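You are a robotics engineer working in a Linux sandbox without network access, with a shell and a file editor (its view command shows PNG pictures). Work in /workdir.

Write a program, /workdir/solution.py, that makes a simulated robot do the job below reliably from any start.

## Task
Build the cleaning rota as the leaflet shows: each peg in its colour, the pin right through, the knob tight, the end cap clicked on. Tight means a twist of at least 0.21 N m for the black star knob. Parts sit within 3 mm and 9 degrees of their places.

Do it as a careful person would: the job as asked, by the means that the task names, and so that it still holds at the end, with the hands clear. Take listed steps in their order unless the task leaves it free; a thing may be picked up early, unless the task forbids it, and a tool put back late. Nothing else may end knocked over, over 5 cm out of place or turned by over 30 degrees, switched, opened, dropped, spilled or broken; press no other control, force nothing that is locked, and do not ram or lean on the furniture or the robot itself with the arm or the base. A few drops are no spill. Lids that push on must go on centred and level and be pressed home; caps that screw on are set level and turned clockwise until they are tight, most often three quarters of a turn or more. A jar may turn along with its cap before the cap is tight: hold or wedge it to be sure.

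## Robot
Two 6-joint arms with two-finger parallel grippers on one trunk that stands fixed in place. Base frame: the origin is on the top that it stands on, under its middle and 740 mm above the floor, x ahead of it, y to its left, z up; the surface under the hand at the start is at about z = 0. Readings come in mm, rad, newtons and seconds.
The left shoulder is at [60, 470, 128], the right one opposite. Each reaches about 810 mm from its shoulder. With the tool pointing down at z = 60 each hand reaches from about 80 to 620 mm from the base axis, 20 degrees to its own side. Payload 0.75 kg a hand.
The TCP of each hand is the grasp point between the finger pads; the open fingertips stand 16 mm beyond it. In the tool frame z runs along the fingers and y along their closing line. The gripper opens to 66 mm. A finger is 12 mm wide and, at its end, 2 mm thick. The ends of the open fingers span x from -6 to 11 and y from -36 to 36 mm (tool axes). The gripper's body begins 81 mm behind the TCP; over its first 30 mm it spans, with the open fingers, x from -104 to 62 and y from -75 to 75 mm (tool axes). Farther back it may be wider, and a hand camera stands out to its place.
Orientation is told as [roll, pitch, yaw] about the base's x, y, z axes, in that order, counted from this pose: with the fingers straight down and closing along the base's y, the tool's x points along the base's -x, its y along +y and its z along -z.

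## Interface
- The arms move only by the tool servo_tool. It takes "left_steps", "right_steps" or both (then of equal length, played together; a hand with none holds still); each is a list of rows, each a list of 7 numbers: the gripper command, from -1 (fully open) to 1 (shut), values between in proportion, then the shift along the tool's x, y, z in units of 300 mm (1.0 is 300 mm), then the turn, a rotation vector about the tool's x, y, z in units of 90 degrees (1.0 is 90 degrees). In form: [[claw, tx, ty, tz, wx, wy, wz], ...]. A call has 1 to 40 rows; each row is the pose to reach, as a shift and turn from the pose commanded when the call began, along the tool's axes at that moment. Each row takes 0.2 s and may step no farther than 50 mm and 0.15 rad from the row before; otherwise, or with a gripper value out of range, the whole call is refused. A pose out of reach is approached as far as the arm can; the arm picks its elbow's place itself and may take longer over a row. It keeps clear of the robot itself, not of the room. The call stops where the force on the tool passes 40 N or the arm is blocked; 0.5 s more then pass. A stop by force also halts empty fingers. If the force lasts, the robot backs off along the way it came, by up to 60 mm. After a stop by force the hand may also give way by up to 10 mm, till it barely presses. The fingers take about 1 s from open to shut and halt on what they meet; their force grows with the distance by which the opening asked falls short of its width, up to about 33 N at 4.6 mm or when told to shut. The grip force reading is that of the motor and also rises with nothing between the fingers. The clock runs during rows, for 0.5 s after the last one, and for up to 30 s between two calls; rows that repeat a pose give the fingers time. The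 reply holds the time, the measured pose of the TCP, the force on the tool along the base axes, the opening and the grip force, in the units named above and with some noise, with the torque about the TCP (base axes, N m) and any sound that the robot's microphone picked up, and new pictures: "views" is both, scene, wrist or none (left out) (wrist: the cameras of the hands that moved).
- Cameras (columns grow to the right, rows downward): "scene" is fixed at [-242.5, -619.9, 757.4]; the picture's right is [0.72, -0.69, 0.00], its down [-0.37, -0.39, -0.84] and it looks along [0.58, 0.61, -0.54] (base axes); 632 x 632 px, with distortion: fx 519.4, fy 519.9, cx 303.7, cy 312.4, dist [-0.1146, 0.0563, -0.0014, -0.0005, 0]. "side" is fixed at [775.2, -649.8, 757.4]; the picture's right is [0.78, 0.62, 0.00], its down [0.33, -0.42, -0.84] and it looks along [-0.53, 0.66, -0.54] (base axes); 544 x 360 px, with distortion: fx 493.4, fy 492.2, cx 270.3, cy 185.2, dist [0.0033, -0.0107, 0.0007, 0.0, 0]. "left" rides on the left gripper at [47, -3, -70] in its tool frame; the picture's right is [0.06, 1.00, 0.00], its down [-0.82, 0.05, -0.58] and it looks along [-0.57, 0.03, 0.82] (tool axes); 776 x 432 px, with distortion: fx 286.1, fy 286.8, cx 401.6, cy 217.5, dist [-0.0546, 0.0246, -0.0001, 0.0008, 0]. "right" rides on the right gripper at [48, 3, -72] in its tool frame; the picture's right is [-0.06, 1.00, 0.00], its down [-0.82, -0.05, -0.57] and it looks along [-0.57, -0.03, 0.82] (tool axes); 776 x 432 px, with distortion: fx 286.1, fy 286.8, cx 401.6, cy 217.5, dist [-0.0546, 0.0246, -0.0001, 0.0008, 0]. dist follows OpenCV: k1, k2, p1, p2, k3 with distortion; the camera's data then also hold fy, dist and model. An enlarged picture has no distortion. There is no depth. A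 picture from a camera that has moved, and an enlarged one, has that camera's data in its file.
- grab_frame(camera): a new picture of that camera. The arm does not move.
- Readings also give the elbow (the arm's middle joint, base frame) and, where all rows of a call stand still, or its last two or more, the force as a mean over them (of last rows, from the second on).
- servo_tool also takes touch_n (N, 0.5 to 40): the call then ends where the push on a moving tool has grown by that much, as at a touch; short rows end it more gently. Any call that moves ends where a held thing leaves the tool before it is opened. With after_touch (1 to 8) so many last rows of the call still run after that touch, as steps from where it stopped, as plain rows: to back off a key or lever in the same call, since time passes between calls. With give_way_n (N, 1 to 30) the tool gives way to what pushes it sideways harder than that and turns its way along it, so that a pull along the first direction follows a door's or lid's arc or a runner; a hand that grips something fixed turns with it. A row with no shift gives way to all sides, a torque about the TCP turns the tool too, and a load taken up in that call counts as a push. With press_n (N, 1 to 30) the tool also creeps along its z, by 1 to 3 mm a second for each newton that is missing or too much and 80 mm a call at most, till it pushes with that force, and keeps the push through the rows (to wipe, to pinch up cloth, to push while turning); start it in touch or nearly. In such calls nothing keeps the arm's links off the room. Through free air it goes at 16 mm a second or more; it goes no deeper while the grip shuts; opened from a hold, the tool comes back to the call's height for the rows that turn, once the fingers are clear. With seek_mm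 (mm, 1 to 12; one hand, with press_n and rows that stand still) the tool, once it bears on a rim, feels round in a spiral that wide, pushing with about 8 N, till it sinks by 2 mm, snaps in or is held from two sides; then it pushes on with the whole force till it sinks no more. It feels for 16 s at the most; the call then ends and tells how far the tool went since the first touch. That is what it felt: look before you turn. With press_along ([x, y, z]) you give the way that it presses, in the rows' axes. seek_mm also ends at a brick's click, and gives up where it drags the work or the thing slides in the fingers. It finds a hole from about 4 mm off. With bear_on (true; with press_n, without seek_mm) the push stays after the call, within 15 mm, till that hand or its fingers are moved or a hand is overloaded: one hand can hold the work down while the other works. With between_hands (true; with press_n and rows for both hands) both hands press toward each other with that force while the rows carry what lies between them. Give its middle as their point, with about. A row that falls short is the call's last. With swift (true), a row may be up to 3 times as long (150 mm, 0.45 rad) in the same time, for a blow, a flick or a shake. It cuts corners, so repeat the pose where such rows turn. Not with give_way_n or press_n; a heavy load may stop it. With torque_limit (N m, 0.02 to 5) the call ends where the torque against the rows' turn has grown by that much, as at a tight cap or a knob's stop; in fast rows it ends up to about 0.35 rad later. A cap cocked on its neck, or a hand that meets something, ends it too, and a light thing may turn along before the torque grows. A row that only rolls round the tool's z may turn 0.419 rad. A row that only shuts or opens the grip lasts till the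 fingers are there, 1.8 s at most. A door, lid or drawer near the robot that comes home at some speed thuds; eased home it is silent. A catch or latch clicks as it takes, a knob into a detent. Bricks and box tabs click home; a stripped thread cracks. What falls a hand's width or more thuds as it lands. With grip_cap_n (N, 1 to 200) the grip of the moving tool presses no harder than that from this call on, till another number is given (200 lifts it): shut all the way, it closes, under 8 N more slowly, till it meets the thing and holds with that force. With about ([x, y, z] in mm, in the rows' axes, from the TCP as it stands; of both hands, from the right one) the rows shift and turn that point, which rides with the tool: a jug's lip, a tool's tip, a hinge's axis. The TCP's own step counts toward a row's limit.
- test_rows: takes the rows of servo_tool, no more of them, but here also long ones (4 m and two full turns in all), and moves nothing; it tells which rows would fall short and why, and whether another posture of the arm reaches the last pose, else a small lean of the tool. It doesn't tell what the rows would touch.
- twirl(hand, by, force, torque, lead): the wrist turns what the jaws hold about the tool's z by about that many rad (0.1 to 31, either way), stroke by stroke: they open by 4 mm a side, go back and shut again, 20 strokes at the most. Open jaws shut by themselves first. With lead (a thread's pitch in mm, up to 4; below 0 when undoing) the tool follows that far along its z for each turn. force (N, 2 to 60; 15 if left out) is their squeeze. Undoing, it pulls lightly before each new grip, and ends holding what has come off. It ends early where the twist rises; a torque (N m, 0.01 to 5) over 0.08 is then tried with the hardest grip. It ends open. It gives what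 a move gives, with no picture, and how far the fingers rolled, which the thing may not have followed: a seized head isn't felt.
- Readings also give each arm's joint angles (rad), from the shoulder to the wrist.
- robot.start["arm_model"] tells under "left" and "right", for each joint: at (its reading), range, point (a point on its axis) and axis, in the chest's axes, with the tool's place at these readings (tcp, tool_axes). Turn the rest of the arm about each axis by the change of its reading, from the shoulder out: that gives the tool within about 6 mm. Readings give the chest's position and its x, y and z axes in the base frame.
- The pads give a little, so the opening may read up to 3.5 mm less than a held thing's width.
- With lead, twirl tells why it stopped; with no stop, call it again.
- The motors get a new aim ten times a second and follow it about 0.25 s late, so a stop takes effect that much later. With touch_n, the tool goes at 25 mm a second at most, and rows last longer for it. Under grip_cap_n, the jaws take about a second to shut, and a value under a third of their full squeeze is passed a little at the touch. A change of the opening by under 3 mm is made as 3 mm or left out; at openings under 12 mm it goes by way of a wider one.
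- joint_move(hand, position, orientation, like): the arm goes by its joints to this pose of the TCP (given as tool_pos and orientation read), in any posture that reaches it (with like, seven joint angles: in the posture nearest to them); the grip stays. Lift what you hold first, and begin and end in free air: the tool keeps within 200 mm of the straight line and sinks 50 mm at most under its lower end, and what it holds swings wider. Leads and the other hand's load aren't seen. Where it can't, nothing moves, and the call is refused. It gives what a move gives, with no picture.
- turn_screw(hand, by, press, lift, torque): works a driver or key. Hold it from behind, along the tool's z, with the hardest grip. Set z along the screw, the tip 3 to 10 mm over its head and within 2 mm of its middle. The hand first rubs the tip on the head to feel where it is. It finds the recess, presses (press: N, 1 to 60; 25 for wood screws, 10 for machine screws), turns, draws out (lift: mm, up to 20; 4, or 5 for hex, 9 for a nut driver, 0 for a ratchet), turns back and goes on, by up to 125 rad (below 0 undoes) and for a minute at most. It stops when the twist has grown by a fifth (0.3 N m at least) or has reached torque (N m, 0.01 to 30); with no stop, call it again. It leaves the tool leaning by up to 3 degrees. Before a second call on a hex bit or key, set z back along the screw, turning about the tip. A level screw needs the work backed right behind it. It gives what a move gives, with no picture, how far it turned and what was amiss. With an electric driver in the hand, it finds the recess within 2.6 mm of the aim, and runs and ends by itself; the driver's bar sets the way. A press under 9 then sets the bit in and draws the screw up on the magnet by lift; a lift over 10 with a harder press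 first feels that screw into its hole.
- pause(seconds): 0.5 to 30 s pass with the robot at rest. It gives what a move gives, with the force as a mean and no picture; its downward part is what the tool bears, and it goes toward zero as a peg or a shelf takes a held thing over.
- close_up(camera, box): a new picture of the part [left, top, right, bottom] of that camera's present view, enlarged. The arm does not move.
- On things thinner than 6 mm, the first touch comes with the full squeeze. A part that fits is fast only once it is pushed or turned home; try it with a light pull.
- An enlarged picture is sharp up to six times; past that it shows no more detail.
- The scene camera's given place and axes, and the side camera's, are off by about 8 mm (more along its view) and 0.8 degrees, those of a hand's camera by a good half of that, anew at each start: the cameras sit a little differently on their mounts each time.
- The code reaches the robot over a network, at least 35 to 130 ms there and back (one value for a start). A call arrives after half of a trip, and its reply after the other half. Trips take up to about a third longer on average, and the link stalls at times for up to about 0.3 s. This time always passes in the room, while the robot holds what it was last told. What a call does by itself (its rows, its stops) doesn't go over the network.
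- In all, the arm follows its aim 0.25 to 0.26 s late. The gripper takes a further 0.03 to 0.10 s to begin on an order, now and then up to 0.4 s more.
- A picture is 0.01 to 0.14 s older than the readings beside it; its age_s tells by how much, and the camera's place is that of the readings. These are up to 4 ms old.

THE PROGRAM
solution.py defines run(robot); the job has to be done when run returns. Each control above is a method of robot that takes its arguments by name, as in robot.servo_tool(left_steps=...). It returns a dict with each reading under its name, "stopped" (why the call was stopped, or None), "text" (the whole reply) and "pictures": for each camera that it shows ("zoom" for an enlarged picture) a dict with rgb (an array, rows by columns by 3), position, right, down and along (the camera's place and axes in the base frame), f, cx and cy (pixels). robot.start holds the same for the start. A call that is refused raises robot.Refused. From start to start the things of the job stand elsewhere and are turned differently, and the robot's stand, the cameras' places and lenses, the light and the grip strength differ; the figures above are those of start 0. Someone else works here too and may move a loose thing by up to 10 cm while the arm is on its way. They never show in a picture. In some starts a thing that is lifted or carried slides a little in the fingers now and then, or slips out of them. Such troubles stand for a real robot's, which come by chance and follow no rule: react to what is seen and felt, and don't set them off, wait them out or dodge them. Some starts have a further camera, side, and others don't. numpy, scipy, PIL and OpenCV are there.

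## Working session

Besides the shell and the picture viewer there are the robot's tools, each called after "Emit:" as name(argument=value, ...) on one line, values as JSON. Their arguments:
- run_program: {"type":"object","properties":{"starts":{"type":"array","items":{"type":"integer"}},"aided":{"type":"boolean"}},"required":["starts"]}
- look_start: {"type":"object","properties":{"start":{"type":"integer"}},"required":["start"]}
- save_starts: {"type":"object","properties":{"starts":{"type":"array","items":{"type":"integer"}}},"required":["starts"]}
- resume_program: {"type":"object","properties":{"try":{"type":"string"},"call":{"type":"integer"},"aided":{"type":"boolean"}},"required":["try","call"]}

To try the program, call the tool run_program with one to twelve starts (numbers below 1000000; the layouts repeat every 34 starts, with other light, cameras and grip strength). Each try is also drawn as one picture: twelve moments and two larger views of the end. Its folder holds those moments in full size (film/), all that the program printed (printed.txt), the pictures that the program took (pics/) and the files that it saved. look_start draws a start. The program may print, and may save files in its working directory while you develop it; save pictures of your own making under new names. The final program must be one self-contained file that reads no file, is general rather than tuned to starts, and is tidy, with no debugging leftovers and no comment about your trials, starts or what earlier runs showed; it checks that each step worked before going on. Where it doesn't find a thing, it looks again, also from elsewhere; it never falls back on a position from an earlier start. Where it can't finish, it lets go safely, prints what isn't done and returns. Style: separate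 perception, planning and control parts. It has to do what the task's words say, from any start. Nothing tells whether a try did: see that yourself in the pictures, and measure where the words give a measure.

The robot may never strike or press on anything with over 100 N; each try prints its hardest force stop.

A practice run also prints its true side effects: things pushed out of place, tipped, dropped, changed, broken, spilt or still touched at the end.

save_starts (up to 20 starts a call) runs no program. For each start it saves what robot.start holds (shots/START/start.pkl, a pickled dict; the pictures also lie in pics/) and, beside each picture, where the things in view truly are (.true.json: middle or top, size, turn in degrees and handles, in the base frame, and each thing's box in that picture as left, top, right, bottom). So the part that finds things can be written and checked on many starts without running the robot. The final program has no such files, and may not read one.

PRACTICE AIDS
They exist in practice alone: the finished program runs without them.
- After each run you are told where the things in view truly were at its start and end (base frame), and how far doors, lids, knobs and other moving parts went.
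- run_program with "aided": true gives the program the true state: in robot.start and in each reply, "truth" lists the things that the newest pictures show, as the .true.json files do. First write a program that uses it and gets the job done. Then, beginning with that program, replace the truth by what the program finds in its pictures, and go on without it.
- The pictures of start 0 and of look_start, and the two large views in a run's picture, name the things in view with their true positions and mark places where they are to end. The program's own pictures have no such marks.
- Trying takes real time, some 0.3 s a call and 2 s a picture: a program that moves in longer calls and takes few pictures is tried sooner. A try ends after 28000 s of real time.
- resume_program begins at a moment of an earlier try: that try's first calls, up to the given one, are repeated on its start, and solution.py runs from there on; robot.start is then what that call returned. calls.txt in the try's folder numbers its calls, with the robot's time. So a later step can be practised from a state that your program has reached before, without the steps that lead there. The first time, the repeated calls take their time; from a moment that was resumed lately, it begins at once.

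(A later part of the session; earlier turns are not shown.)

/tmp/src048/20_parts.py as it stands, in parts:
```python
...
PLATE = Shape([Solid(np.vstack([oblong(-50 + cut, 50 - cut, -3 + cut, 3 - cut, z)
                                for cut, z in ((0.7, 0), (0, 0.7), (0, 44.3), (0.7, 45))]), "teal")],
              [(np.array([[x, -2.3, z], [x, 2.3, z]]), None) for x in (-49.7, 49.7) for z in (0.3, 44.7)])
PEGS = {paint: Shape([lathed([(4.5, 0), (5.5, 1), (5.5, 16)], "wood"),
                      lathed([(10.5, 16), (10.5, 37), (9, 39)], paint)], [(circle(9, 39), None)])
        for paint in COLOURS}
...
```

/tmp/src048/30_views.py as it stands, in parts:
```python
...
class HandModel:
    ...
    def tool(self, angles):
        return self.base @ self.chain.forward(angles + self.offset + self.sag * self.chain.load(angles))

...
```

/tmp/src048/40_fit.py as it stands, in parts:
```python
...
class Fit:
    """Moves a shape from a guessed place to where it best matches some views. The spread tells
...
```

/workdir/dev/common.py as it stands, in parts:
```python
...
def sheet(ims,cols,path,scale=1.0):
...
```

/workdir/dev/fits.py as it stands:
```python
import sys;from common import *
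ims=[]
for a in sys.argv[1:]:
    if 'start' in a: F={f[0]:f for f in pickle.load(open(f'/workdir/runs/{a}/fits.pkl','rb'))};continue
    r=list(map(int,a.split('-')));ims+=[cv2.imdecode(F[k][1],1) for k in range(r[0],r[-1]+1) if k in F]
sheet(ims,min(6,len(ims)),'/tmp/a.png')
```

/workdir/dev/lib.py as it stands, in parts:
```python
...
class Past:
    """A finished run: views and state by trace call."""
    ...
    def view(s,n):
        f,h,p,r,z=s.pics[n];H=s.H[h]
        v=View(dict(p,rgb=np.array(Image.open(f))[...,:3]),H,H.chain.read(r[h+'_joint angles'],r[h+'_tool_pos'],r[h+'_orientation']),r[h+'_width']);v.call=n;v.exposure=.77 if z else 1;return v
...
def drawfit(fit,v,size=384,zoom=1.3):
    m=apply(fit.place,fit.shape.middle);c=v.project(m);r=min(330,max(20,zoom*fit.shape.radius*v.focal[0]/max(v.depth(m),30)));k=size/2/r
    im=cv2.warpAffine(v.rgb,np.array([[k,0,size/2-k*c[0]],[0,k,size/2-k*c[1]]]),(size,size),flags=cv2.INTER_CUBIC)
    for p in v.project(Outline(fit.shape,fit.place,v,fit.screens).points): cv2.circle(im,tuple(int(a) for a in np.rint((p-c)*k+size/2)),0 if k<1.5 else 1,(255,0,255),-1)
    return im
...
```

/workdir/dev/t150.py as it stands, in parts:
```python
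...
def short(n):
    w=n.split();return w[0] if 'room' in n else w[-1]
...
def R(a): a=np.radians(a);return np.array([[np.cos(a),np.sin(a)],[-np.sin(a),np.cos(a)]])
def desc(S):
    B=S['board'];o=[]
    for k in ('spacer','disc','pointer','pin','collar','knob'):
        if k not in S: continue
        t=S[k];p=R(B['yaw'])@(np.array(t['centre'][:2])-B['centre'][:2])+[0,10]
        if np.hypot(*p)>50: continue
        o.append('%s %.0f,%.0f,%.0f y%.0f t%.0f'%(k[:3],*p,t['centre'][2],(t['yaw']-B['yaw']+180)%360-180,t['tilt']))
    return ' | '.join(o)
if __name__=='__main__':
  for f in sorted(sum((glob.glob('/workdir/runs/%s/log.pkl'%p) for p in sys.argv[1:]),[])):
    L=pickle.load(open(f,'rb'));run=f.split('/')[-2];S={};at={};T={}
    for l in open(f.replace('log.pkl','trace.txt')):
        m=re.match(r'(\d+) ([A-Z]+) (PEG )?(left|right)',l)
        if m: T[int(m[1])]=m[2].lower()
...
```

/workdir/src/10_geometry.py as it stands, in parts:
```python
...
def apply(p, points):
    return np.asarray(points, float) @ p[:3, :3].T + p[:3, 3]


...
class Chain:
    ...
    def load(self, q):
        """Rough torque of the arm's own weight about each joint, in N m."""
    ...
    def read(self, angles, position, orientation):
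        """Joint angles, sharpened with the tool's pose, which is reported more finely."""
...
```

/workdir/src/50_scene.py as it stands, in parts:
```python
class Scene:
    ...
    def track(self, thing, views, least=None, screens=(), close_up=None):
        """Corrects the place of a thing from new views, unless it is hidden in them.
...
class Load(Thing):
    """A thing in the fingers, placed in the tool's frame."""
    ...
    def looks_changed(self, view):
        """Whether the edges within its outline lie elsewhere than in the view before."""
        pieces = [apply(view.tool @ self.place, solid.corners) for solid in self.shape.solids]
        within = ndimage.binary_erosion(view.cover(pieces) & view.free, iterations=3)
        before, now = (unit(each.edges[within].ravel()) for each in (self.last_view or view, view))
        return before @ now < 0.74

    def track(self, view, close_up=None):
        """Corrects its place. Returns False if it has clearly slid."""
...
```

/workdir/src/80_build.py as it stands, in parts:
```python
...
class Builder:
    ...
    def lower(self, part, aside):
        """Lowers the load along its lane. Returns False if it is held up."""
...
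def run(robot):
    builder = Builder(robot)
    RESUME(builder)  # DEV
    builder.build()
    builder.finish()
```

View /workdir/runs/048_start184/film.png

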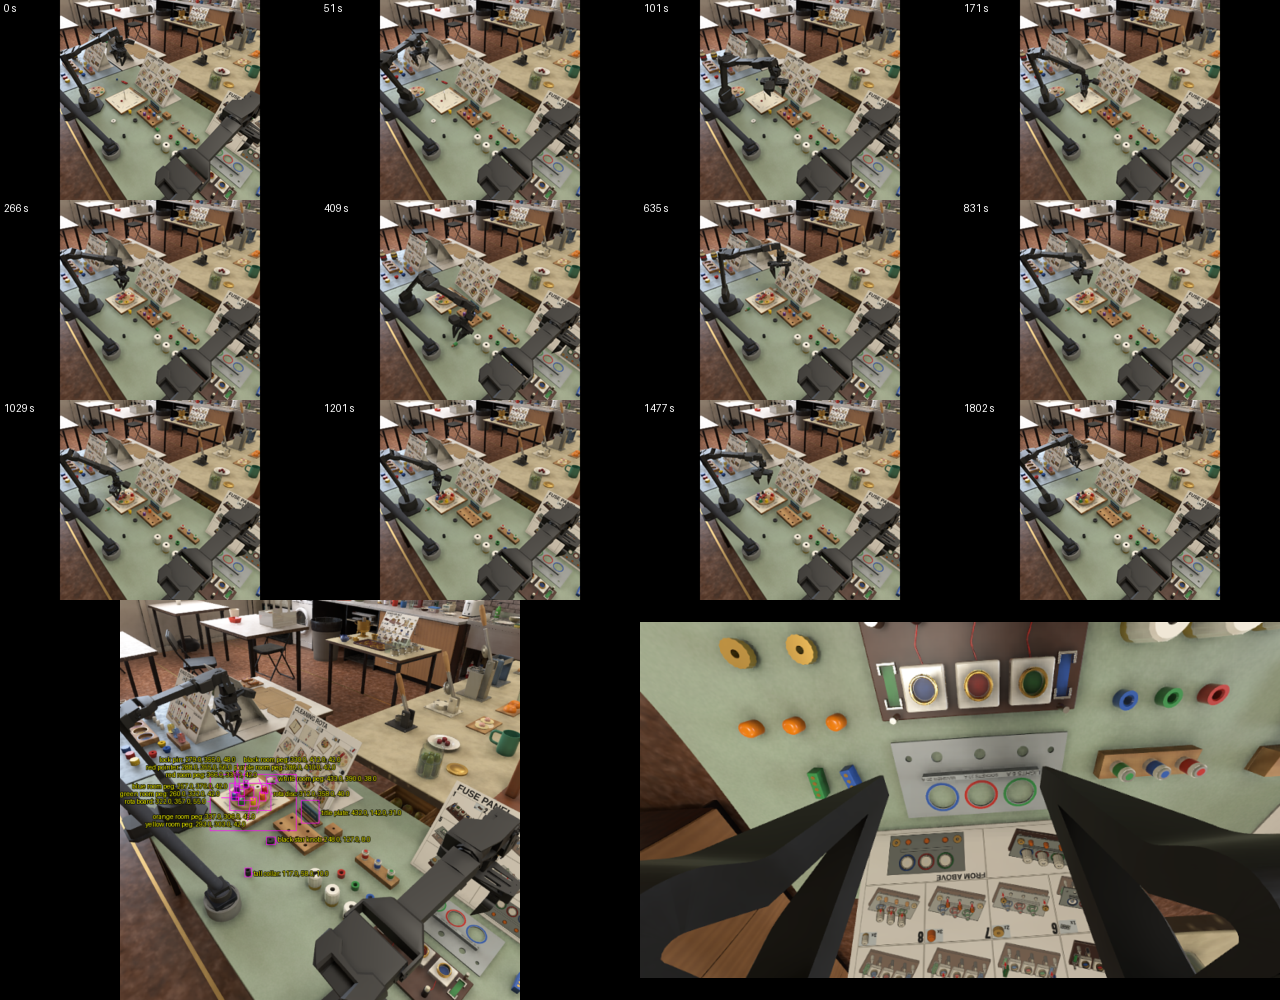

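```bash
cd /workdir/dev; cat > t152.py <<'E'
from t150 import *
for f in sorted(sum((glob.glob('/workdir/runs/%s/log.pkl'%p) for p in sys.argv[1:]),[])):
    L=pickle.load(open(f,'rb'));run=f.split('/')[-2];S={};T={}
    for l in open(f.replace('log.pkl','trace.txt')):
        m=re.match(r'(\d+) ([A-Z]+) (PEG )?(left|right)',l)
        if m: T[int(m[1])]=m[2].lower()
    cur='';pend={}
    for n,(name,kw,r,tag) in enumerate(L):
        N={short(t['name']):t for t in r.get('truth',[])}
        for k in C:
            if k in N and k in S and k!=cur and 'disc' in S and abs(S[k]['centre'][2]-41.5)<2 and abs(np.hypot(*np.subtract(S[k]['centre'],S['disc']['centre'])[:2])-58)<3 and np.abs(np.subtract(N[k]['centre'],S[k]['centre'])).max()>6: pend.setdefault(k,n)
        S.update(N);cur=T.get(n,cur)
        for k,m in list(pend.items()):
            if n==m+25 or n==len(L)-1:
                B=S['board'];p=R(B['yaw'])@(np.array(S[k]['centre'][:2])-B['centre'][:2])+[0,10];del pend[k]
                print(run[:3],run[9:],m,k[:3],'%.0f,%.0f r%.0f z%.0f t%d'%(*p,np.hypot(*p),S[k]['centre'][2],S[k]['tilt']),end=' ; ')
E
python3 t152.py '03[0-9]*' '04[01678]*' | fold -w 200; sed -n '/^def SH/,$p' /dev/null; cat xlib.py | cut -c1-200; cat mkres.py 2>/dev/null | cut -c1-200; ls
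```

```text
030 1 655 red -4,99 r99 z29 t90 ; 030 1 655 ora 53,23 r58 z41 t0 ; 030 1 655 yel 35,-29 r46 z48 t90 ; 030 1 655 gre 24,-53 r58 z41 t0 ; 030 1 655 blu -9,-103 r104 z38 t180 ; 030 1 655 pur -68,-123 r14
1 z20 t10 ; 030 1 655 bla -21,25 r33 z49 t90 ; 030 1 655 whi -23,54 r58 z42 t0 ; 030 2 456 red 266,23 r267 z10 t90 ; 030 2 457 gre 76,-82 r112 z29 t90 ; 030 2 789 yel 54,-20 r58 z42 t0 ; 030 2 789 blu
 -21,-55 r59 z41 t0 ; 030 2 789 pur -49,-21 r53 z51 t23 ; 030 4 297 whi 2,35 r35 z49 t90 ; 030 4 430 red 43,79 r90 z38 t180 ; 031 12 424 red 170,55 r179 z11 t90 ; 031 12 424 whi 7,49 r49 z49 t90 ; 031
 12 569 yel 34,-23 r41 z49 t90 ; 031 12 569 gre 19,-56 r59 z41 t0 ; 031 12 569 bla -454,85 r462 z9 t84 ; 031 12 570 pur -36,-32 r48 z49 t90 ; 033 10 600 gre 92,-141 r168 z11 t90 ; 033 10 601 red 5,98 
r98 z29 t90 ; 033 10 601 whi -302,-82 r313 z11 t90 ; 033 10 602 blu -30,-31 r43 z49 t90 ; 033 13 467 red -219,-1 r219 z11 t90 ; 033 13 467 gre 240,-178 r299 z11 t90 ; 033 13 467 blu -196,-330 r384 z10
 t90 ; 033 13 467 whi 70,68 r98 z29 t90 ; 033 7 369 whi -34,30 r45 z49 t90 ; 038 11 461 blu -59,-140 r152 z10 t90 ; 038 11 461 whi -24,54 r59 z42 t0 ; 038 16 626 red -77,179 r195 z11 t90 ; 038 16 626 
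yel 76,-57 r96 z28 t90 ; 038 16 626 gre 88,-37 r95 z34 t110 ; 038 16 626 whi -21,50 r54 z51 t21 ; 038 19 765 ora 13,27 r30 z49 t90 ; 038 19 765 yel 68,8 r68 z49 t91 ; 038 19 765 gre 36,-44 r56 z49 t90
 ; 038 19 765 blu -24,-25 r34 z48 t90 ; 038 19 1021 yel 165,-163 r232 z10 t90 ; 040 31 878 red 25,105 r107 z29 t90 ; 040 31 878 pur -53,304 r309 z11 t90 ; 040 31 878 bla -100,57 r115 z29 t91 ; 040 31 
878 whi -274,178 r327 z11 t90 ; 041 60 807 ora 54,21 r58 z41 t0 ; 041 60 807 blu -30,-28 r41 z48 t90 ; 041 60 807 bla -67,-1 r67 z48 t91 ; 046 133 684 yel 132,-117 r176 z11 t90 ; 046 133 684 gre -12,-
139 r139 z11 t90 ; 046 133 684 bla -22,12 r25 z49 t90 ; 046 133 684 whi -5,45 r45 z49 t90 ; 046 133 993 red 5,32 r32 z49 t90 ; 046 133 993 whi 35,93 r100 z29 t90 ; 046 95 771 red 83,72 r110 z29 t90 ; 
046 95 771 yel 33,8 r34 z49 t90 ; 046 95 771 gre 25,-25 r36 z49 t90 ; 046 95 771 pur -39,-8 r39 z49 t90 ; 046 95 772 blu -16,-51 r53 z54 t24 ; 046 95 772 whi 6,66 r66 z49 t90 ; 048 184 345 gre 1,-161 
r161 z11 t90 ; 048 184 345 whi -27,123 r126 z38 t90 ; 048 193 778 ora 1503,-1783 r2332 z-729 t90 ; 048 193 778 yel 32,-13 r35 z48 t90 ; 048 193 778 bla -217,-67 r227 z11 t90 ; 048 195 685 ora 214,161 
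r268 z10 t90 ; 048 195 685 yel 138,-80 r160 z11 t90 ; 
def truth(name):
    for t in LOG.log[-1][2].get('truth', []):
        if name in t['name']: return '%s %d %d %d y%d t%d' % (name, *t['centre'], t['yaw'], t['tilt'])
    return name + ' -'
def extra(r): return ' / '.join(l for l in r['text'].split('\n') if not l.startswith(('left_', 'right_', 'chest', 't:', 'left joints')))[:400]
def force(arm): return np.array(arm.reply[arm.side + '_ft_force'])
def begin(robot):
    b = Builder(robot); RESUME(b); return b, b.arm
_PREV = {}
def kicked(but='purple'):
    o = []
    for t in LOG.log[-1][2].get('truth', []):
        n = t['name'].split()[0]
        if 'room' in t['name'] and n != but:
            v = np.r_[t['centre'], t['yaw'], t['tilt']]
            if n in _PREV and 39 < _PREV[n][2] < 44 and _PREV[n][4] < 10:
                d = v - _PREV[n]; d[3] = (d[3] + 180) % 360 - 180
                if abs(d[:3]).max() > 3 or abs(d[3]) > 3: o.append('%s%s' % (n[:3], '!' if abs(d[:3]).max() > 8 else '%d' % d[3]))
            _PREV[n] = v
    return o
def seated(): return sum(39 < v[2] < 44 and v[4] < 10 for v in _PREV.values())
def watch(*a):
    if k := kicked(): TRACE('KICK', *a, k, truth('disc'), truth('purple'))
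    if seated() < 2: raise Setback('gone')
def jmove(arm, aim):
    tool = arm.chain.forward(aim)
    like = np.zeros(7); like[Chain.JOINTS] = aim * arm.chain.sign
    r = arm.robot.joint_move(hand=arm.side, position=tool[:3, 3].tolist(), orientation=Rotation.from_matrix(tool[:3, :3] @ TOOL_DOWN).as_euler('xyz').tolist(), like=like.tolist())
    arm.note(r)
    if r['stopped']: TRACE('STOP', r['stopped'])
    arm.aim, arm.slack = aim, np.clip(arm.slack + (aim - arm.aim) / arm.band(aim), -1, 1)
def jslide(arm, shift, point):
    band, jacobian = arm.band(arm.angles), arm.chain.jacobian(arm.angles, point)
    per_mm, order = np.linalg.inv(jacobian)[:, :3], np.zeros(3)
    for _ in range(60):
        pull = arm.slack * band + per_mm @ order
        moved = pull - np.clip(pull, -band, band)
        order += 0.7 * (arm.hand.as_read(shift) - jacobian[:3] @ moved)
    jmove(arm, arm.chain.solve(shifted(arm.chain.forward(arm.aim), order)))
def f2(v): return '[' + ' '.join('%.2f' % x for x in v) + ']'
att.py
ba0.py
ba_004_start0.pkl
ba_004_start2.pkl
ba_004_start5.pkl
build.sh
cal_005_start0.npy
cal_005_start1.npy
cal_005_start16.npy
cal_005_start17.npy
cal_005_start19.npy
cal_005_start2.npy
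cal_005_start26.npy
cal_005_start27.npy
cal_005_start3.npy
cal_005_start4.npy
cal_005_start5.npy
cal_005_start8.npy
cal_006_start0.npy
cal_006_start4.npy
colours.pkl
common.py
cover.py
e_.py
ed.py
ev.py
exp1.py
exp2.py
exp3.py
explib.py
final.py
fit0.py
fit1.py
fit2.py
fit3.py
fits.py
fr.pkl
fr.py
fr2.py
fr3.py
jm.py
lib.py
logwrap.py
meas.py
pl.sh
r_.py
res.py
resume.py
sc.py
scene_0.pkl
scene_1.pkl
scene_16.pkl
scene_17.pkl
scene_19.pkl
scene_2.pkl
scene_26.pkl
scene_27.pkl
scene_3.pkl
scene_4.pkl
scene_5.pkl
scene_8.pkl
slides.py
sol_survey.py
special.py
sub.py
t1.py
t10.py
t100.py
t101.py
t102.py
t103.py
t104.py
t105.py
t106.py
t107.py
t108.py
t109.py
t11.py
t110.py
t111.py
t112.py
t113.py
t114.py
t115.py
t116.py
t117.py
t118.py
t119.py
t12.py
t120.py
t121.py
t122.py
t123.py
t124.py
t125.py
t126.py
t127.py
t128.py
t129.py
t13.py
t130.py
t14.py
t140.py
t141.py
t142.py
t143.py
t144.py
t145.py
t146.py
t147.py
t148.py
t149.py
t15.py
t150.py
t151.py
t152.py
t16.py
t2.py
t20.py
t21.py
t22.py
t22.sh
t23.py
t24.py
t3.py
t30.py
t31.py
t4.py
t40.py
t41.py
t42.py
t43.py
t5.py
t50.py
t51.py
t52.py
t53.py
t6.py
t60.py
t61.py
t62.py
t63.py
t64.py
t65.py
t66.py
t67.py
t68.py
t69.py
t7.py
t70.py
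t71.py
t72.py
t73.py
t74.py
t75.py
t76.py
t77.py
t78.py
t79.py
t8.py
t80.py
t81.py
t82.py
t83.py
t84.py
t85.py
t86.py
t87.py
t88.py
t89.py
t9.py
t90.py
t91.py
t92.py
t93.py
t94.py
t95.py
t96.py
t97.py
t98.py
t99.py
tk.py
tr.py
trace.py
two.sh
xa.py
xb.py
xc.py
xd.py
xe.py
xf.py
xg.py
xlib.py
```

```bash
cd /workdir/dev; awk '($1>=400 && $1<=420) || ($1>=985 && $1<=1021)' ../runs/048_start193/trace.txt | grep -v "hole\|  down\|  dip\|held\|board\|zoom" | cut -c1-150; python3 - <<'E'
from lib import *
P=Past('048_start193')
for n in (996,1000,1003,1006,1009):
    S=P.S[n];p=S['parts']['yellow peg']['place']
    print(n,None if p is None else (apply(p,PEGS['white'].middle).round(),p[:3,2].round(2)))
for n in (410,419,1003): print([t for t in P.L[n][2].get('truth',[]) if 'yellow' in t['name']])
E
python3 fits.py 048_start193 $(awk '$1>=998 && $1<=1004' ../runs/048_start193/trace.txt | grep -o "#[0-9]*" | tr -d '#' | sed -n '1p;$p' | paste -sd-)
```

```text
417   track disc  #179 s0.84 v0.34 [-0.2 0.1 0.1 0 0 0]
417   track black peg  #180 s0.51 v0.59 [0.4 -0.3 0.5 0.2 0.2 0.3]
417 YELLOW PEG left 0.0 0.3  t608 cpu48
419   track yellow peg  #181 s0.14 v0.72 [4.0 -0.5 0 0 0 0]
419   reverse #182 s0.17 v0.72 #183 s0.07 v0.70 False
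419 SETBACK yellow peg it is not where it was 
988 SURVEY 24
996   track spacer  #394 s0.00 v0.00 [0.0 0 0 0 0 0]
996   track disc  #395 s0.77 v1.73 [0 -0.1 0 0 0 0]
996   track pointer  #396 s0.84 v0.96 [0.0 -0.1 0 0.3 -0.8 -0.1]
996   track pin  #397 s0.69 v1.44 [-0.1 0.1 0.1 0.1 -0.1 0.1]
996   track red peg  #398 s0.60 v1.71 [0.2 0 0.1 0.1 -0.4 0]
996   track green peg  #399 s0.66 v1.27 [0.2 0.2 0.1 0.2 -0.4 0.2]
996   track blue peg  #400 s0.64 v1.30 [0.0 0.1 0.1 0.1 -0.1 -0.1]
996   track purple peg  #401 s0.62 v1.47 [0.0 0.2 0 0.2 0.1 -0.5]
996   track white peg  #402 s0.48 v1.35 [0.2 0 0.2 0.3 -0.3 0]
996   track collar  #403 s0.00 v0.00 [0.0 0 0 0 0 0]
996   track knob  #404 s0.64 v2.43 [-0.1 -0.1 -0.2 0.5 -0.2 0]
996 found ora 0.23 yel 0.74 bla 0.65 cap 0.91 pla 0.88
996 YELLOW PEG left 53.0 3.5 relay t1703 cpu125
1000   track yellow peg  #408 s0.46 v0.72 [-0.7 -2.3 -0.1 0 0 1.4]
1000   reverse #409 s0.47 v0.72 #410 s0.57 v0.67 True
1000 YELLOW PEG left 105.0 4.5 relay t1726 cpu128
1003   track yellow peg  #411 s0.63 v0.48 [0.1 0.7 -0.1 0 0 0.1]
1003   reverse #412 s0.62 v0.49 #413 s0.75 v0.41 True
1003 YELLOW PEG left 53.0 3.7 relay t1739 cpu131
1006   track yellow peg  #414 s0.40 v0.72 [-0.2 -2.0 0 0 0 0.7]
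1006   reverse #415 s0.40 v0.72 #416 s0.49 v0.66 True
1006 YELLOW PEG left 120.0 4.7 relay t1752 cpu134
1009   track yellow peg  #417 s0.65 v0.62 [-0.2 0.4 0 0 0 0]
1009   reverse #418 s0.65 v0.62 #419 s0.76 v0.52 True
1009 YELLOW PEG left 53.0 3.7 relay t1765 cpu137
1012   track yellow peg  #420 s0.46 v0.72 [-0.3 -2.1 -0.1 0 0 -0.2]
1012   reverse #421 s0.46 v0.72 #422 s0.55 v0.66 True
1012 YELLOW PEG left 120.0 4.7 relay t1778 cpu140
1015   track yellow peg  #423 s0.64 v0.62 [0.2 0.6 -0.1 0 0 0.1]
1015   reverse #424 s0.65 v0.62 #425 s0.74 v0.51 True
1015 YELLOW PEG left 53.0 3.7 relay t1791 cpu144
1018   track yellow peg  #426 s0.43 v0.72 [-0.4 -2.0 -0.1 0 0 0]
1018   reverse #427 s0.44 v0.72 #428 s0.56 v0.68 True
1018 YELLOW PEG left 120.0 4.7 relay t1804 cpu147
1021   track yellow peg  #429 s0.62 v0.65 [0.2 0.1 -0.1 0 0 -0.1]
1021   reverse #430 s0.62 v0.65 #431 s0.74 v0.51 True
1021 SETBACK yellow peg no grip on it suits its place 
996 (array([277., 344.,  49.]), array([-0.13, -0.99, -0.  ]))
1000 (array([275., 328.,  48.]), array([ 0.15,  0.99, -0.  ]))
1003 (array([277., 344.,  48.]), array([-0.16, -0.99,  0.  ]))
1006 (array([275., 328.,  48.]), array([ 0.15,  0.99, -0.  ]))
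1009 (array([277., 344.,  48.]), array([-0.15, -0.99,  0.  ]))
[{'name': 'yellow room peg', 'centre': [271.0, 107.0, 20.0], 'size': [21.0, 21.0, 39.0], 'yaw': 63.0, 'tilt': 0, 'foot_top_z': [0.0, 39.0]}]
[{'name': 'yellow room peg', 'centre': [243.0, 172.0, 11.0], 'size': [21.0, 21.0, 39.0], 'yaw': 23.0, 'tilt': 90, 'foot_top_z': [-4.0, 25.0]}]
[{'name': 'yellow room peg', 'centre': [279.0, 327.0, 48.0], 'size': [21.0, 21.0, 39.0], 'yaw': 171.0, 'tilt': 90, 'foot_top_z': [36.0, 61.0]}]
```

View /tmp/a.png

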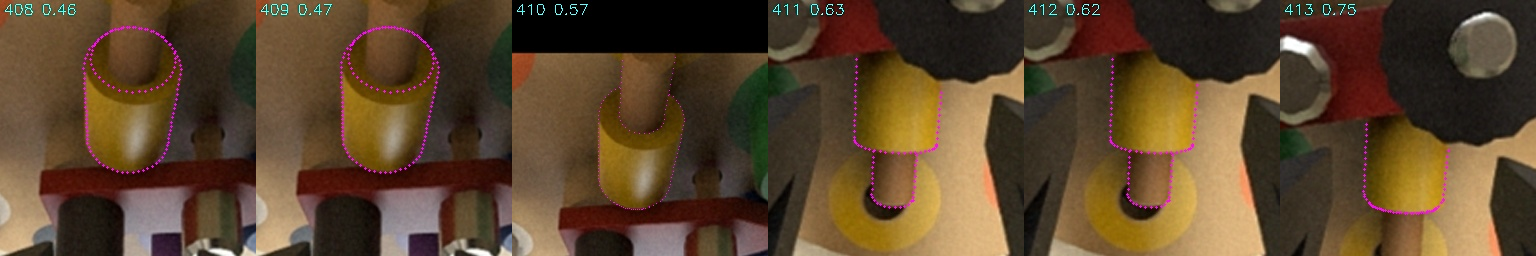

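```bash
cd /workdir/dev; awk '($1>=322 && $1<=346)' ../runs/048_start184/trace.txt | grep -v "hole\|board" | cut -c1-130; python3 - <<'E'
from t150 import *
L=pickle.load(open('/workdir/runs/048_start184/log.pkl','rb'));S={}
for n in range(347):
    N={short(t['name']):t for t in L[n][2].get('truth',[])};S.update(N)
    if n>333 and N:
        t=S['red'];B=S['board'];print(n,L[n][0][:5],'red',(R(B['yaw'])@(np.array(t['centre'][:2])-B['centre'][:2])+[0,10]).round(),t['centre'][2],t['tilt'],desc({k:S[k] for k in('board','disc','pointer','pin')}))
E
```

```text
322   down 25 -0.66 -0.32 -0.13 4.3
323   down 22 0.23 -0.51 0.11 3.8
325   held #119 s0.74 v0.40 [0 0 0.1 0 0 0] or #120 s0.74 v0.40 [0 0 0.1 0 0 0]
325   track disc  #122 s0.70 v0.31 [0 0 0 0 0 0]
325    zoom #123 s0.74 v0.44 [0 0 0 0.1 0.1 0]
326   down 19.7 -0.41 0.04 -0.08 4.4
327   down 17.6 0.13 -0.17 -0.33 5.1
328   down 15.5 0.44 -0.23 -0.33 3.7
329   dip #124 s0.68 v0.30 0.13 [-0.3 0 -0.1 0 0.1 0]
330   down 13.7 0.29 -0.22 0.07 4.1
331   dip #125 s0.69 v0.30 -0.02 [-0.1 0 -0.1 0 0 0]
332   down 11.9 -0.02 0.02 -0.16 4.7
333   dip #126 s0.69 v0.30 -0.10 [0.1 -0.2 -0.1 0 -0.1 0]
334   down 10.2 0.23 -0.08 -0.36 4.0
335   dip #127 s0.68 v0.30 -0.13 [0.0 -0.1 0.1 0.1 -0.1 0]
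336   down 8.4 -0.29 0.05 0.71 4.0
337   dip #128 s0.69 v0.30 0.03 [-0.2 0 -0.2 0 0 0]
338   down 6.7 -0.02 -0.02 0.15 3.8
339   dip #129 s0.69 v0.29 0.06 [0.1 -0.1 -0.2 -0.1 0.1 0]
340   down 4.9 0.08 0.19 0.05 4.2
341   dip #130 s0.69 v0.29 -0.09 [0.1 0 -0.1 0 -0.1 -0.1]
342   down 3.2 0.12 0.02 -0.09 5.3
343   dip #131 s0.68 v0.29 0.31 [0 0 -0.1 0 0.3 -0.1]
344   down 1.4 -0.29 0.16 -1.08 4.7
334 joint red [21. 52.] 49.0 0 dis -1,-1,40 y0 t0 | poi 0,-25,57 y0 t8 | pin -0,-34,48 y0 t0
335 servo red [21. 52.] 48.0 0 dis -1,-1,40 y0 t0 | poi 0,-25,57 y0 t8 | pin -0,-34,48 y0 t0
336 joint red [21. 53.] 46.0 0 dis -1,-1,40 y0 t0 | poi 0,-25,57 y0 t8 | pin -0,-34,48 y0 t0
337 servo red [21. 53.] 46.0 0 dis -1,-1,40 y0 t0 | poi 0,-25,57 y0 t8 | pin -0,-34,48 y0 t0
338 joint red [21. 52.] 45.0 0 dis -1,-1,40 y0 t0 | poi 0,-25,57 y0 t8 | pin -0,-34,48 y0 t0
339 servo red [21. 52.] 45.0 0 dis -1,-1,40 y0 t0 | poi 0,-25,57 y0 t8 | pin -0,-34,48 y0 t0
340 joint red [21. 52.] 43.0 0 dis -1,-1,40 y0 t0 | poi 0,-25,57 y0 t8 | pin -0,-34,48 y0 t0
341 servo red [21. 52.] 43.0 0 dis -1,-1,40 y0 t0 | poi 0,-25,57 y0 t8 | pin -0,-34,48 y0 t0
342 joint red [21. 53.] 41.0 0 dis -1,-1,40 y0 t0 | poi 0,-25,57 y0 t8 | pin -0,-34,48 y0 t0
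343 servo red [21. 53.] 41.0 0 dis -1,-1,40 y0 t0 | poi 0,-25,57 y0 t8 | pin -0,-33,48 y0 t1
344 joint red [21. 53.] 41.0 0 dis -1,-1,40 y0 t1 | poi 0,-25,57 y0 t9 | pin -0,-33,48 y0 t0
345 servo red [17. 54.] 41.0 0 dis -1,-1,40 y4 t0 | poi 1,-24,57 y5 t9 | pin 2,-33,48 y5 t3
346 servo red [17. 54.] 41.0 0 dis -1,-1,40 y4 t0 | poi 1,-24,57 y5 t9 | pin 2,-33,48 y5 t3
```

```bash
cd /workdir/dev; python3 t147.py 048_start198 048_start200 048_start185 2>&1 | cut -c1-130 | awk '{ $3=""; print }' | cut -c1-110 | sed 's/| first[^|]*//' | head -70
```

```text
== 048_start198 
823 PLATE  -15.0
844 PLATE  0.0
SLID  
863 16.8  -1.0 0.2 19.4 t 6.2 | true -3.0 -1.0 21.0 t14 B
878 16.8  -1.0 0.7 17.4 t 5.8 | true -3.0 -0.0 19.0 t13 B
894 16.8  -0.9 -0.1 18.6 t 6.1 | true -3.0 -1.0 20.0 t13 SLID
914 16.8  0.3 -0.5 16.5 t 5.7 | true -2.0 -1.0 19.0 t15 B
928 16.8  -0.0 0.4 15.3 t 5.7 | true -2.0 -0.0 17.0 t15
940 16.8  -0.0 0.8 15.7 t 5.3 | true -2.0 -0.0 18.0 t14
952 16.8  -0.6 0.9 16.6 t 5.7 | true -3.0 -0.0 19.0 t15 B
967 16.8  -0.9 1.5 19.1 t 6.0 | true -3.0 1.0 21.0 t14 SLID SLID SLID
988 16.8  -0.2 -0.2 17.2 t 5.7 | true -2.0 -1.0 19.0 t15 B SLID1073 PLATE left 0.
  
1091 16.8  -0.1 0.0 17.3 t 6.0 | true -1.0 -1.0 17.0 t6
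== 048_start200 
1037 PLATE  -15.0
1060 PLATE  0.0
SLID  
1087 16.8  0.2 -0.5 16.1 t 5.8 | true 0.4 0.6 15.0 t3 B SLID SLID SLID
1119 16.8  -0.1 -0.5 17.0 t 5.5 | true 1.4 0.8 16.0 t1 B
1133 16.8  -0.6 -0.2 17.0 t 5.6 | true 0.4 0.6 16.0 t1 B SLID SLID
1163 16.8  -0.2 -0.8 17.0 t 5.7 | true 0.6 -0.4 17.0 t4 B SLID SLID
1187 16.8  1.8 -0.1 16.5 t 6.0 | true 2.4 1.0 16.0 t4 B SLID1264 PLATE left 0.0
SLID  
1290 16.8  -0.1 -0.3 16.9 t 5.8 | true 0.4 0.6 17.0 t3 B
1303 16.8  -0.2 -0.4 17.5 t 5.9 | true 0.4 0.6 17.0 t2 B
1316 16.8  -0.4 0.1 16.4 t 5.6 | true 0.4 0.6 16.0 t2 B
1330 16.8  -0.1 -1.9 16.2 t 5.6 | true 0.8 -1.4 16.0 t2 B
1344 16.8  -0.0 -0.1 16.8 t 5.8 | true 1.4 0.8 16.0 t1 B
1359 16.8  -0.4 -0.6 16.7 t 5.7 | true 1.4 0.8 16.0 t1
1371 16.8  -1.8 -0.3 16.5 t 5.6 | true 0.4 0.6 16.0 t1 B
1385 16.8  -0.1 1.7 16.4 t 5.6 | true 1.0 2.7 16.0 t1 B
1399 16.8  0.7 -2.1 16.5 t 5.7 | true 1.8 -1.2 16.0 t1 B
1413 16.8  0.6 -1.6 15.5 t 5.7 | true 1.8 -1.2 15.0 t1 B
1427 16.8  0.1 -1.3 16.2 t 5.9 | true 1.6 -0.2 16.0 t1
1439 16.8  -1.2 -1.3 17.2 t 5.9 | true 0.6 -0.4 17.0 t1 B
1453 16.8  2.0 -0.6 15.1 t 5.2 | true 3.5 0.2 15.0 t11525 PLATE left 0.0
SLID  
1544 16.8  -0.1 -0.3 16.4 t 5.8 | true 0.4 0.6 17.0 t4 B
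1557 16.8  -0.3 -0.5 16.2 t 5.7 | true 0.4 0.6 16.0 t2 B
1570 16.8  -0.3 0.4 15.9 t 5.7 | true 0.4 0.6 16.0 t2 B SLID
1592 16.8  1.2 -1.3 16.0 t 5.9 | true 1.6 -0.2 16.0 t6
1604 16.8  0.0 -0.8 17.2 t 5.7 | true 0.6 -0.4 17.0 t5
== 048_start185 
950 PLATE  28.0
  
970 16.8  0.4 0.6 16.4 t 5.8 | true 0.8 1.3 16.0 t6 B SLID
987 16.8  -0.0 -0.5 17.1 t 5.7 | true 0.6 0.4 17.0 t6
```

```bash
cd /workdir/dev; python3 t147.py 048_start198:844-880 048_start200:1060-1090 048_start200:1264-1305 048_start200:1525-1605 2>&1 | cut -c1-130 | grep "16.8"; for a in "198 844 864" "200 1060 1088" "200 1264 1291" "200 1525 1545"; do set -- $a; awk -v a=$2 -v b=$3 '$1>=a && $1<=b' ../runs/048_start$1/trace.txt | grep "held\|track plate\|shut" | cut -c1-120; echo; done; cat t112.py | cut -c1-200
```

```text
 863 16.8 bel  -1.0  0.2 19.4 t 6.2 | first  -1.8  0.2 21.6 t14.3 | true  -3.0 -1.0 21.0 t14 B
 878 16.8 bel  -1.0  0.7 17.4 t 5.8 | first  -1.8  0.7 19.6 t13.8 | true  -3.0 -0.0 19.0 t131073 PLATE left 0.0
 1087 16.8 bel   0.2 -0.5 16.1 t 5.8 | first   0.6 -0.5 15.3 t 2.6 | true   0.4  0.6 15.0 t3 B1264 PLATE left 0.0
 1290 16.8 bel  -0.1 -0.3 16.9 t 5.8 | first   0.3 -0.3 16.1 t 2.7 | true   0.4  0.6 17.0 t3 B
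 1303 16.8 bel  -0.2 -0.4 17.5 t 5.9 | first   0.2 -0.4 16.7 t 2.8 | true   0.4  0.6 17.0 t21525 PLATE left 0.0
 1544 16.8 bel  -0.1 -0.3 16.4 t 5.8 | first   0.1 -0.3 15.9 t 3.8 | true   0.4  0.6 17.0 t4 B
 1557 16.8 bel  -0.3 -0.5 16.2 t 5.7 | first  -0.1 -0.5 15.7 t 3.7 | true   0.4  0.6 16.0 t2 B
 1570 16.8 bel  -0.3  0.4 15.9 t 5.7 | first   0.0  0.4 15.4 t 3.7 | true   0.4  0.6 16.0 t2 B SLID
 1592 16.8 bel   1.2 -1.3 16.0 t 5.9 | first   0.9 -1.3 16.6 t 7.9 | true   1.6 -0.2 16.0 t6
 1604 16.8 bel   0.0 -0.8 17.2 t 5.7 | first  -0.2 -0.8 17.8 t 7.7 | true   0.6 -0.4 17.0 t5
846   track plate  #349 s0.69 v0.89 [-0.2 -1.6 -0.1 0 0 0.1]
851   shut 5.0 [0.1 -0.3 -1.4] [-0.6 0.5 0.5]
853   held #350 s0.33 v0.59 [0.0 0 0 0 0 0] SLID #351 s0.39 v0.56 [0 0 0 0 8.1 0]
856   held #352 s0.38 v0.56 [0.0 0 0 0 0 0] or #353 s0.41 v0.55 [0 0 0 0 2.8 0]
861   held #355 s0.36 v0.56 [0 0 0 0 0 0] or #356 s0.39 v0.56 [0 0 0 0 2.1 0]

1063   track plate  #446 s0.80 v0.89 [2.7 -0.9 -0.3 0 0 0]
1068   shut 4.9 [-0.3 -0.1 -0.8] [0.2 0.3 -0.1]
1070   held #447 s0.38 v0.71 [0.0 0 0 0 0 0] or #448 s0.43 v0.71 [0 0 0 0 0.4 0]
1072   held #449 s0.38 v0.71 [0.0 0 0 0 0 0] or #450 s0.43 v0.71 [0.0 0 0 0 0.4 0]
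1077   held #452 s0.39 v0.71 [0.0 0 0 0 0 0] SLID #453 s0.52 v0.64 [0.0 0 0 0 -3.2 0]
1080   held #454 s0.43 v0.64 [0 0 0 0 0 0] or #455 s0.39 v0.71 [0 0 0 0 3.5 0]
1085   held #457 s0.37 v0.64 [0.0 0 0 0 0 0] or #458 s0.38 v0.71 [0.0 0 0 0 3.6 0]

1266   track plate  #534 s0.78 v0.89 [-0.4 -0.3 -0.1 0 0 0]
1271   shut 4.9 [-0.5 -0.1 -1.4] [0 -0.7 1.5]
1273   held #535 s0.38 v0.71 [0 0 0 0 0 0] or #536 s0.41 v0.71 [0.0 0 0 0 -0.5 0]
1275   held #537 s0.40 v0.71 [0.0 0 0 0 0 0] or #538 s0.41 v0.71 [0 0 0 0 -0.4 0]
1280   held #540 s0.39 v0.71 [0 0 0 0 0 0] SLID #541 s0.58 v0.63 [0 0 0 0 -3.2 0]
1283   held #542 s0.48 v0.63 [0 0 0 0 0 0] or #543 s0.43 v0.71 [0 0 0 0 1.4 0]
1288   held #545 s0.48 v0.63 [0.0 0 0 0 0 0] or #546 s0.42 v0.71 [0.0 0 0 0 1.4 0]

1528   track plate  #639 s0.84 v0.89 [0.2 -0.5 0 0 0 0]
1533   shut 4.9 [0 -0.6 -0.7] [-0.5 -0.4 0.2]
1535   held #640 s0.37 v0.71 [0 0 0 0 0 0] SLID #641 s0.48 v0.64 [0 0 0 0 -2.0 0]
1537   held #642 s0.46 v0.64 [0 0 0 0 0 0] or #643 s0.39 v0.71 [0 0 0 0 1.6 0]
1542   held #645 s0.48 v0.64 [0 0 0 0 0 0] or #646 s0.41 v0.71 [0 0 0 0 1.7 0]

from lib import *
ims=[]
for a in sys.argv[1:]:
    run,*ns=a.split(':');P=Past(run)
    for n in map(int,ns):
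        v=P.view(n);S=P.S[n+1] if P.S[n+1]['load'] else P.S[n]
        part=[p for p in make_parts() if p.name==(S['load'][0] if S['load'] else 'knob')][0]
        pl=v.tool@S['load'][1] if S['load'] else P.S[n+1]['parts']['knob']['place']
        f=Fit(part.shape,pl,[v],[0]*6);ims.append(drawfit(f,v,520,1.1))
sheet(ims,3,'/tmp/a.png')
```

```bash
cd /workdir/dev; cat > t153.py <<'E'
from t150 import *
A=[]
for f in sorted(sum((glob.glob('/workdir/runs/%s/log.pkl'%p) for p in sys.argv[1:]),[])):
    L=pickle.load(open(f,'rb'));run=f.split('/')[-2];cur=None;o=[];e=None
    for l in open(f.replace('log.pkl','trace.txt')):
        w=l.split()
        if len(w)<3 or not w[0].isdigit(): continue
        n=int(w[0])
        if w[1].isupper() and w[1] not in('BALK','SOUND','STOP'): cur=w[1].lower() if w[2]=='PEG' else None
        if cur and w[1]=='down':
            N={short(t['name']):t for t in L[n][2].get('truth',[])}
            if w[2]=='8.4' and cur in N: e=N[cur]['centre'][2]-41.5-(8.4-float(w[5]))
            if w[2]=='1.4' and 'disc' in N and e is not None: o.append('%.1f%s'%(e,'/'*int(N['disc']['tilt'])));A.append((e,N['disc']['tilt'],float(w[5])));e=None
    print(run[:3],run[9:].rjust(3),' '.join(o))
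A=np.array(A);print(A.mean(0),A.std(0),(A[:,1]>0).mean())
E
python3 t153.py '04[678]*'
```

```text
046 104 0.4 -0.1 -0.7 -0.1 0.2 -0.6 -0.5 0.0
046 113 0.2 -0.2 0.2 -0.4 -0.1 -0.1 -0.2 -0.5
046 133 0.1 -0.2 -0.4 -0.8 -0.2 0.3 0.1 -0.2 -0.2 0.4 -0.5 -0.2 -0.7 -0.4
046  72 -0.1 0.1 -0.6 -0.1 -0.7 -0.5 -0.4 -0.0
046  75 -0.2 0.3 0.1 -0.7 0.1 0.3 0.2 0.1
046  86 -0.2 0.5 -0.1 -0.0 -0.1 -0.1 0.1 0.1
046  95 -0.4 0.1 0.1 0.1 -0.3 0.1 -0.0 -0.2 -0.6 0.1 0.0 -0.7 0.2 -0.6
047 137 0.2 -0.4 -0.6 -0.4 0.1 0.1 -0.0 0.4
047 141 -0.1 -0.6 0.1 -0.5 -0.2 -0.2 0.4 -0.0
047 144 -0.1 -0.1 -0.2 -0.5 -0.2 -0.4 -0.2 0.5
047 153 -0.2 0.4 -0.4 -0.0 -0.3 -0.2 0.0 -0.1
047 156 0.1 0.3 0.4 -0.2 -0.5 -0.4 0.0 -0.0
047 158 0.5 -0.7 -0.8 -0.1 -0.1 0.1 -0.5 -0.4
047 165 -0.4 -0.2 0.1 -0.3 -0.0 -0.1 0.0 -0.9
048 173 0.0 -0.1 -0.2 0.5 -0.2 0.3 -0.5 -0.0
048 184 -0.3 0.0 -3.2/ -0.3 -0.1 -0.2 0.1 0.2 -0.1
048 185 -0.5 -0.3 -0.2 0.1 -0.7 0.2 0.3 0.3 -0.4
048 193 -0.0 -0.3 -0.2 -0.4 0.1 -0.1 -0.6 -0.3 0.4
048 195 0.6 0.2 -0.3 -0.1 -0.2 -0.6 -0.8 0.2 -0.4 -0.7
048 198 -0.2 0.3 0.1 -0.2 -0.1 -0.8 -0.4 0.3
048 200 0.3 -0.0 -0.7 -0.1 0.2 0.1 0.6 -0.2
[-0.14113514  0.00540541 -0.01227027] [0.38955735 0.07332249 0.32899558] 0.005405405405405406
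```

```bash
cd /workdir/dev; awk '($1>=305 && $1<=325)' ../runs/048_start184/trace.txt | grep "held\|shut\|RED" | cut -c1-130; python3 - <<'E'
from lib import *
P=Past('048_start184')
for n in range(312,345):
    S=P.S.get(n+1);r=P.L[n][2];T={x['name']:x for x in r.get('truth',[])}
    if not S or not S['load'] or 'red room peg' not in T: continue
    H=P.H['left'];tool=H.tool(H.chain.read(r['left_joint angles'],r['left_tool_pos'],r['left_orientation']))
    print(n,(np.array(T['red room peg']['centre'])-apply(tool@S['load'][1],PEGS['red'].middle)).round(1),r['left_width'],end=' | ')
E
python3 t112.py 048_start184:316:319:324:329:337:343
```

```text
308 RED PEG left 0.0 0.4  t481 cpu48
316   shut 19.2 [0 -0.1 0.2] [0.1 0.1 -0.1]
318   held #113 s0.77 v0.40 [0.2 -0.2 0.4 -0.2 0.2 0] or #114 s0.78 v0.40 [0.1 -0.2 0.5 -0.2 0.3 0]
320   held #115 s0.71 v0.40 [0.0 0 0 0.1 0 0] or #116 s0.71 v0.40 [0.0 0 0 0.1 0 0]
325   held #119 s0.74 v0.40 [0 0 0.1 0 0 0] or #120 s0.74 v0.40 [0 0 0.1 0 0 0]
315 [-1.2  2.   0. ] 29.4 | 316 [-1.4  1.8  0.2] 19.2 | 317 [-0.9  1.8 -0.3] 19.2 | 318 [-1.   2.   0.3] 19.2 | 319 [-4.3  2.3 -0. ] 19.2 | 320 [-4.2  2.2  0.2] 19.2 | 321 [-3.9  2.8  0.4] 19.2 | 322 [-3.6  2.   0.4] 19.2 | 323 [-3.7  1.8 -0.3] 19.2 | 324 [-3.7  1.8 -0.5] 19.2 | Traceback (most recent call last):
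  File "<stdin>", line 6, in <module>
KeyError: 'left_joint angles'
Traceback (most recent call last):
  File "/workdir/dev/t112.py", line 6, in <module>
    v=P.view(n);S=P.S[n+1] if P.S[n+1]['load'] else P.S[n]
  File "/workdir/dev/lib.py", line 42, in view
    f,h,p,r,z=s.pics[n];H=s.H[h]
              ~~~~~~^^^
KeyError: 316
```

View /tmp/a.png

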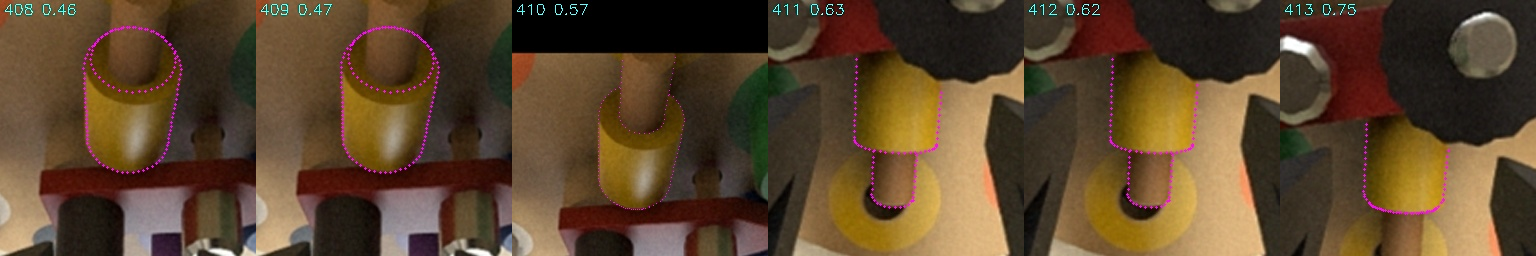

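```bash
cd /workdir/dev; python3 - <<'E'
from lib import *
P=Past('048_start184')
for n in range(326,345):
    S=P.S.get(n+1);r=P.L[n][2];T={x['name']:x for x in r.get('truth',[])}
    if not S or not S['load'] or 'red room peg' not in T: continue
    H=P.H['left'];tool=H.tool(H.chain.read(r['left_joint angles'],r['left_tool_pos'],r['left_orientation']))
    print(n,(np.array(T['red room peg']['centre'])-apply(tool@S['load'][1],PEGS['red'].middle)).round(1)[2],r['left_width'],end=' | ')
print()
ld=Load(PEGS['red'],P.S[326]['load'][1]);ld.last_view=P.view(324)
for n in range(329,344,2):
    v=P.view(n);t0=time.time();old=ld.place;ch=ld.looks_changed(v);ok=ld.track(v);print(n,ch,ok,(ld.place-old)[:3,3].round(1),'%.2f s'%(time.time()-t0))
E
```

```text
326 -0.3 19.2 | 327 -0.4 19.2 | 328 -3.3 19.2 | 329 -3.0 19.2 | 330 -3.1 19.2 | 331 -3.0 19.2 | 332 -3.6 19.2 | 333 -2.9 19.2 | 334 -3.0 19.2 | 335 -3.9 19.2 | 336 -3.2 19.2 | 337 -3.0 19.2 | 338 -3.0 19.2 | 339 -2.7 19.2 | 340 -3.4 19.2 | 341 -2.7 19.2 | 342 -3.7 19.2 | 343 -3.5 19.2 | 
329 True True [ 2.1 -0.1  1.3] 0.09 s
331 False True [ 0.6 -0.   0.1] 0.06 s
333 False True [ 0.3 -0.2 -0. ] 0.06 s
335 False True [ 0.1  0.  -0. ] 0.06 s
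337 False True [ 0. -0. -0.] 0.06 s
339 False True [ 0.1  0.1 -0. ] 0.06 s
341 False True [-0.3 -0.   0.1] 0.06 s
343 False True [ 0.2 -0.  -0. ] 0.06 s
```

```bash
cd /workdir/dev; python3 - <<'E'
from lib import *
ims=[]
for run,ns in (('048_start198',(853,856,1087-4)),('048_start200',(1070,1076,1535))):
    P=Past(run)
    for n in ns:
        n=max(k for k in P.pics if k<=n and not P.pics[k][4]);v=P.view(n);k=n
        while P.S[k-1]['load']: k-=1
        f=Fit(PLATE,v.tool@P.S[k]['load'][1],[v],[0]*6,lenient=True);ims.append(drawfit(f,v,500,0.8))
sheet(ims,3,'/tmp/a.png')
E
```

```text
(no output)
```

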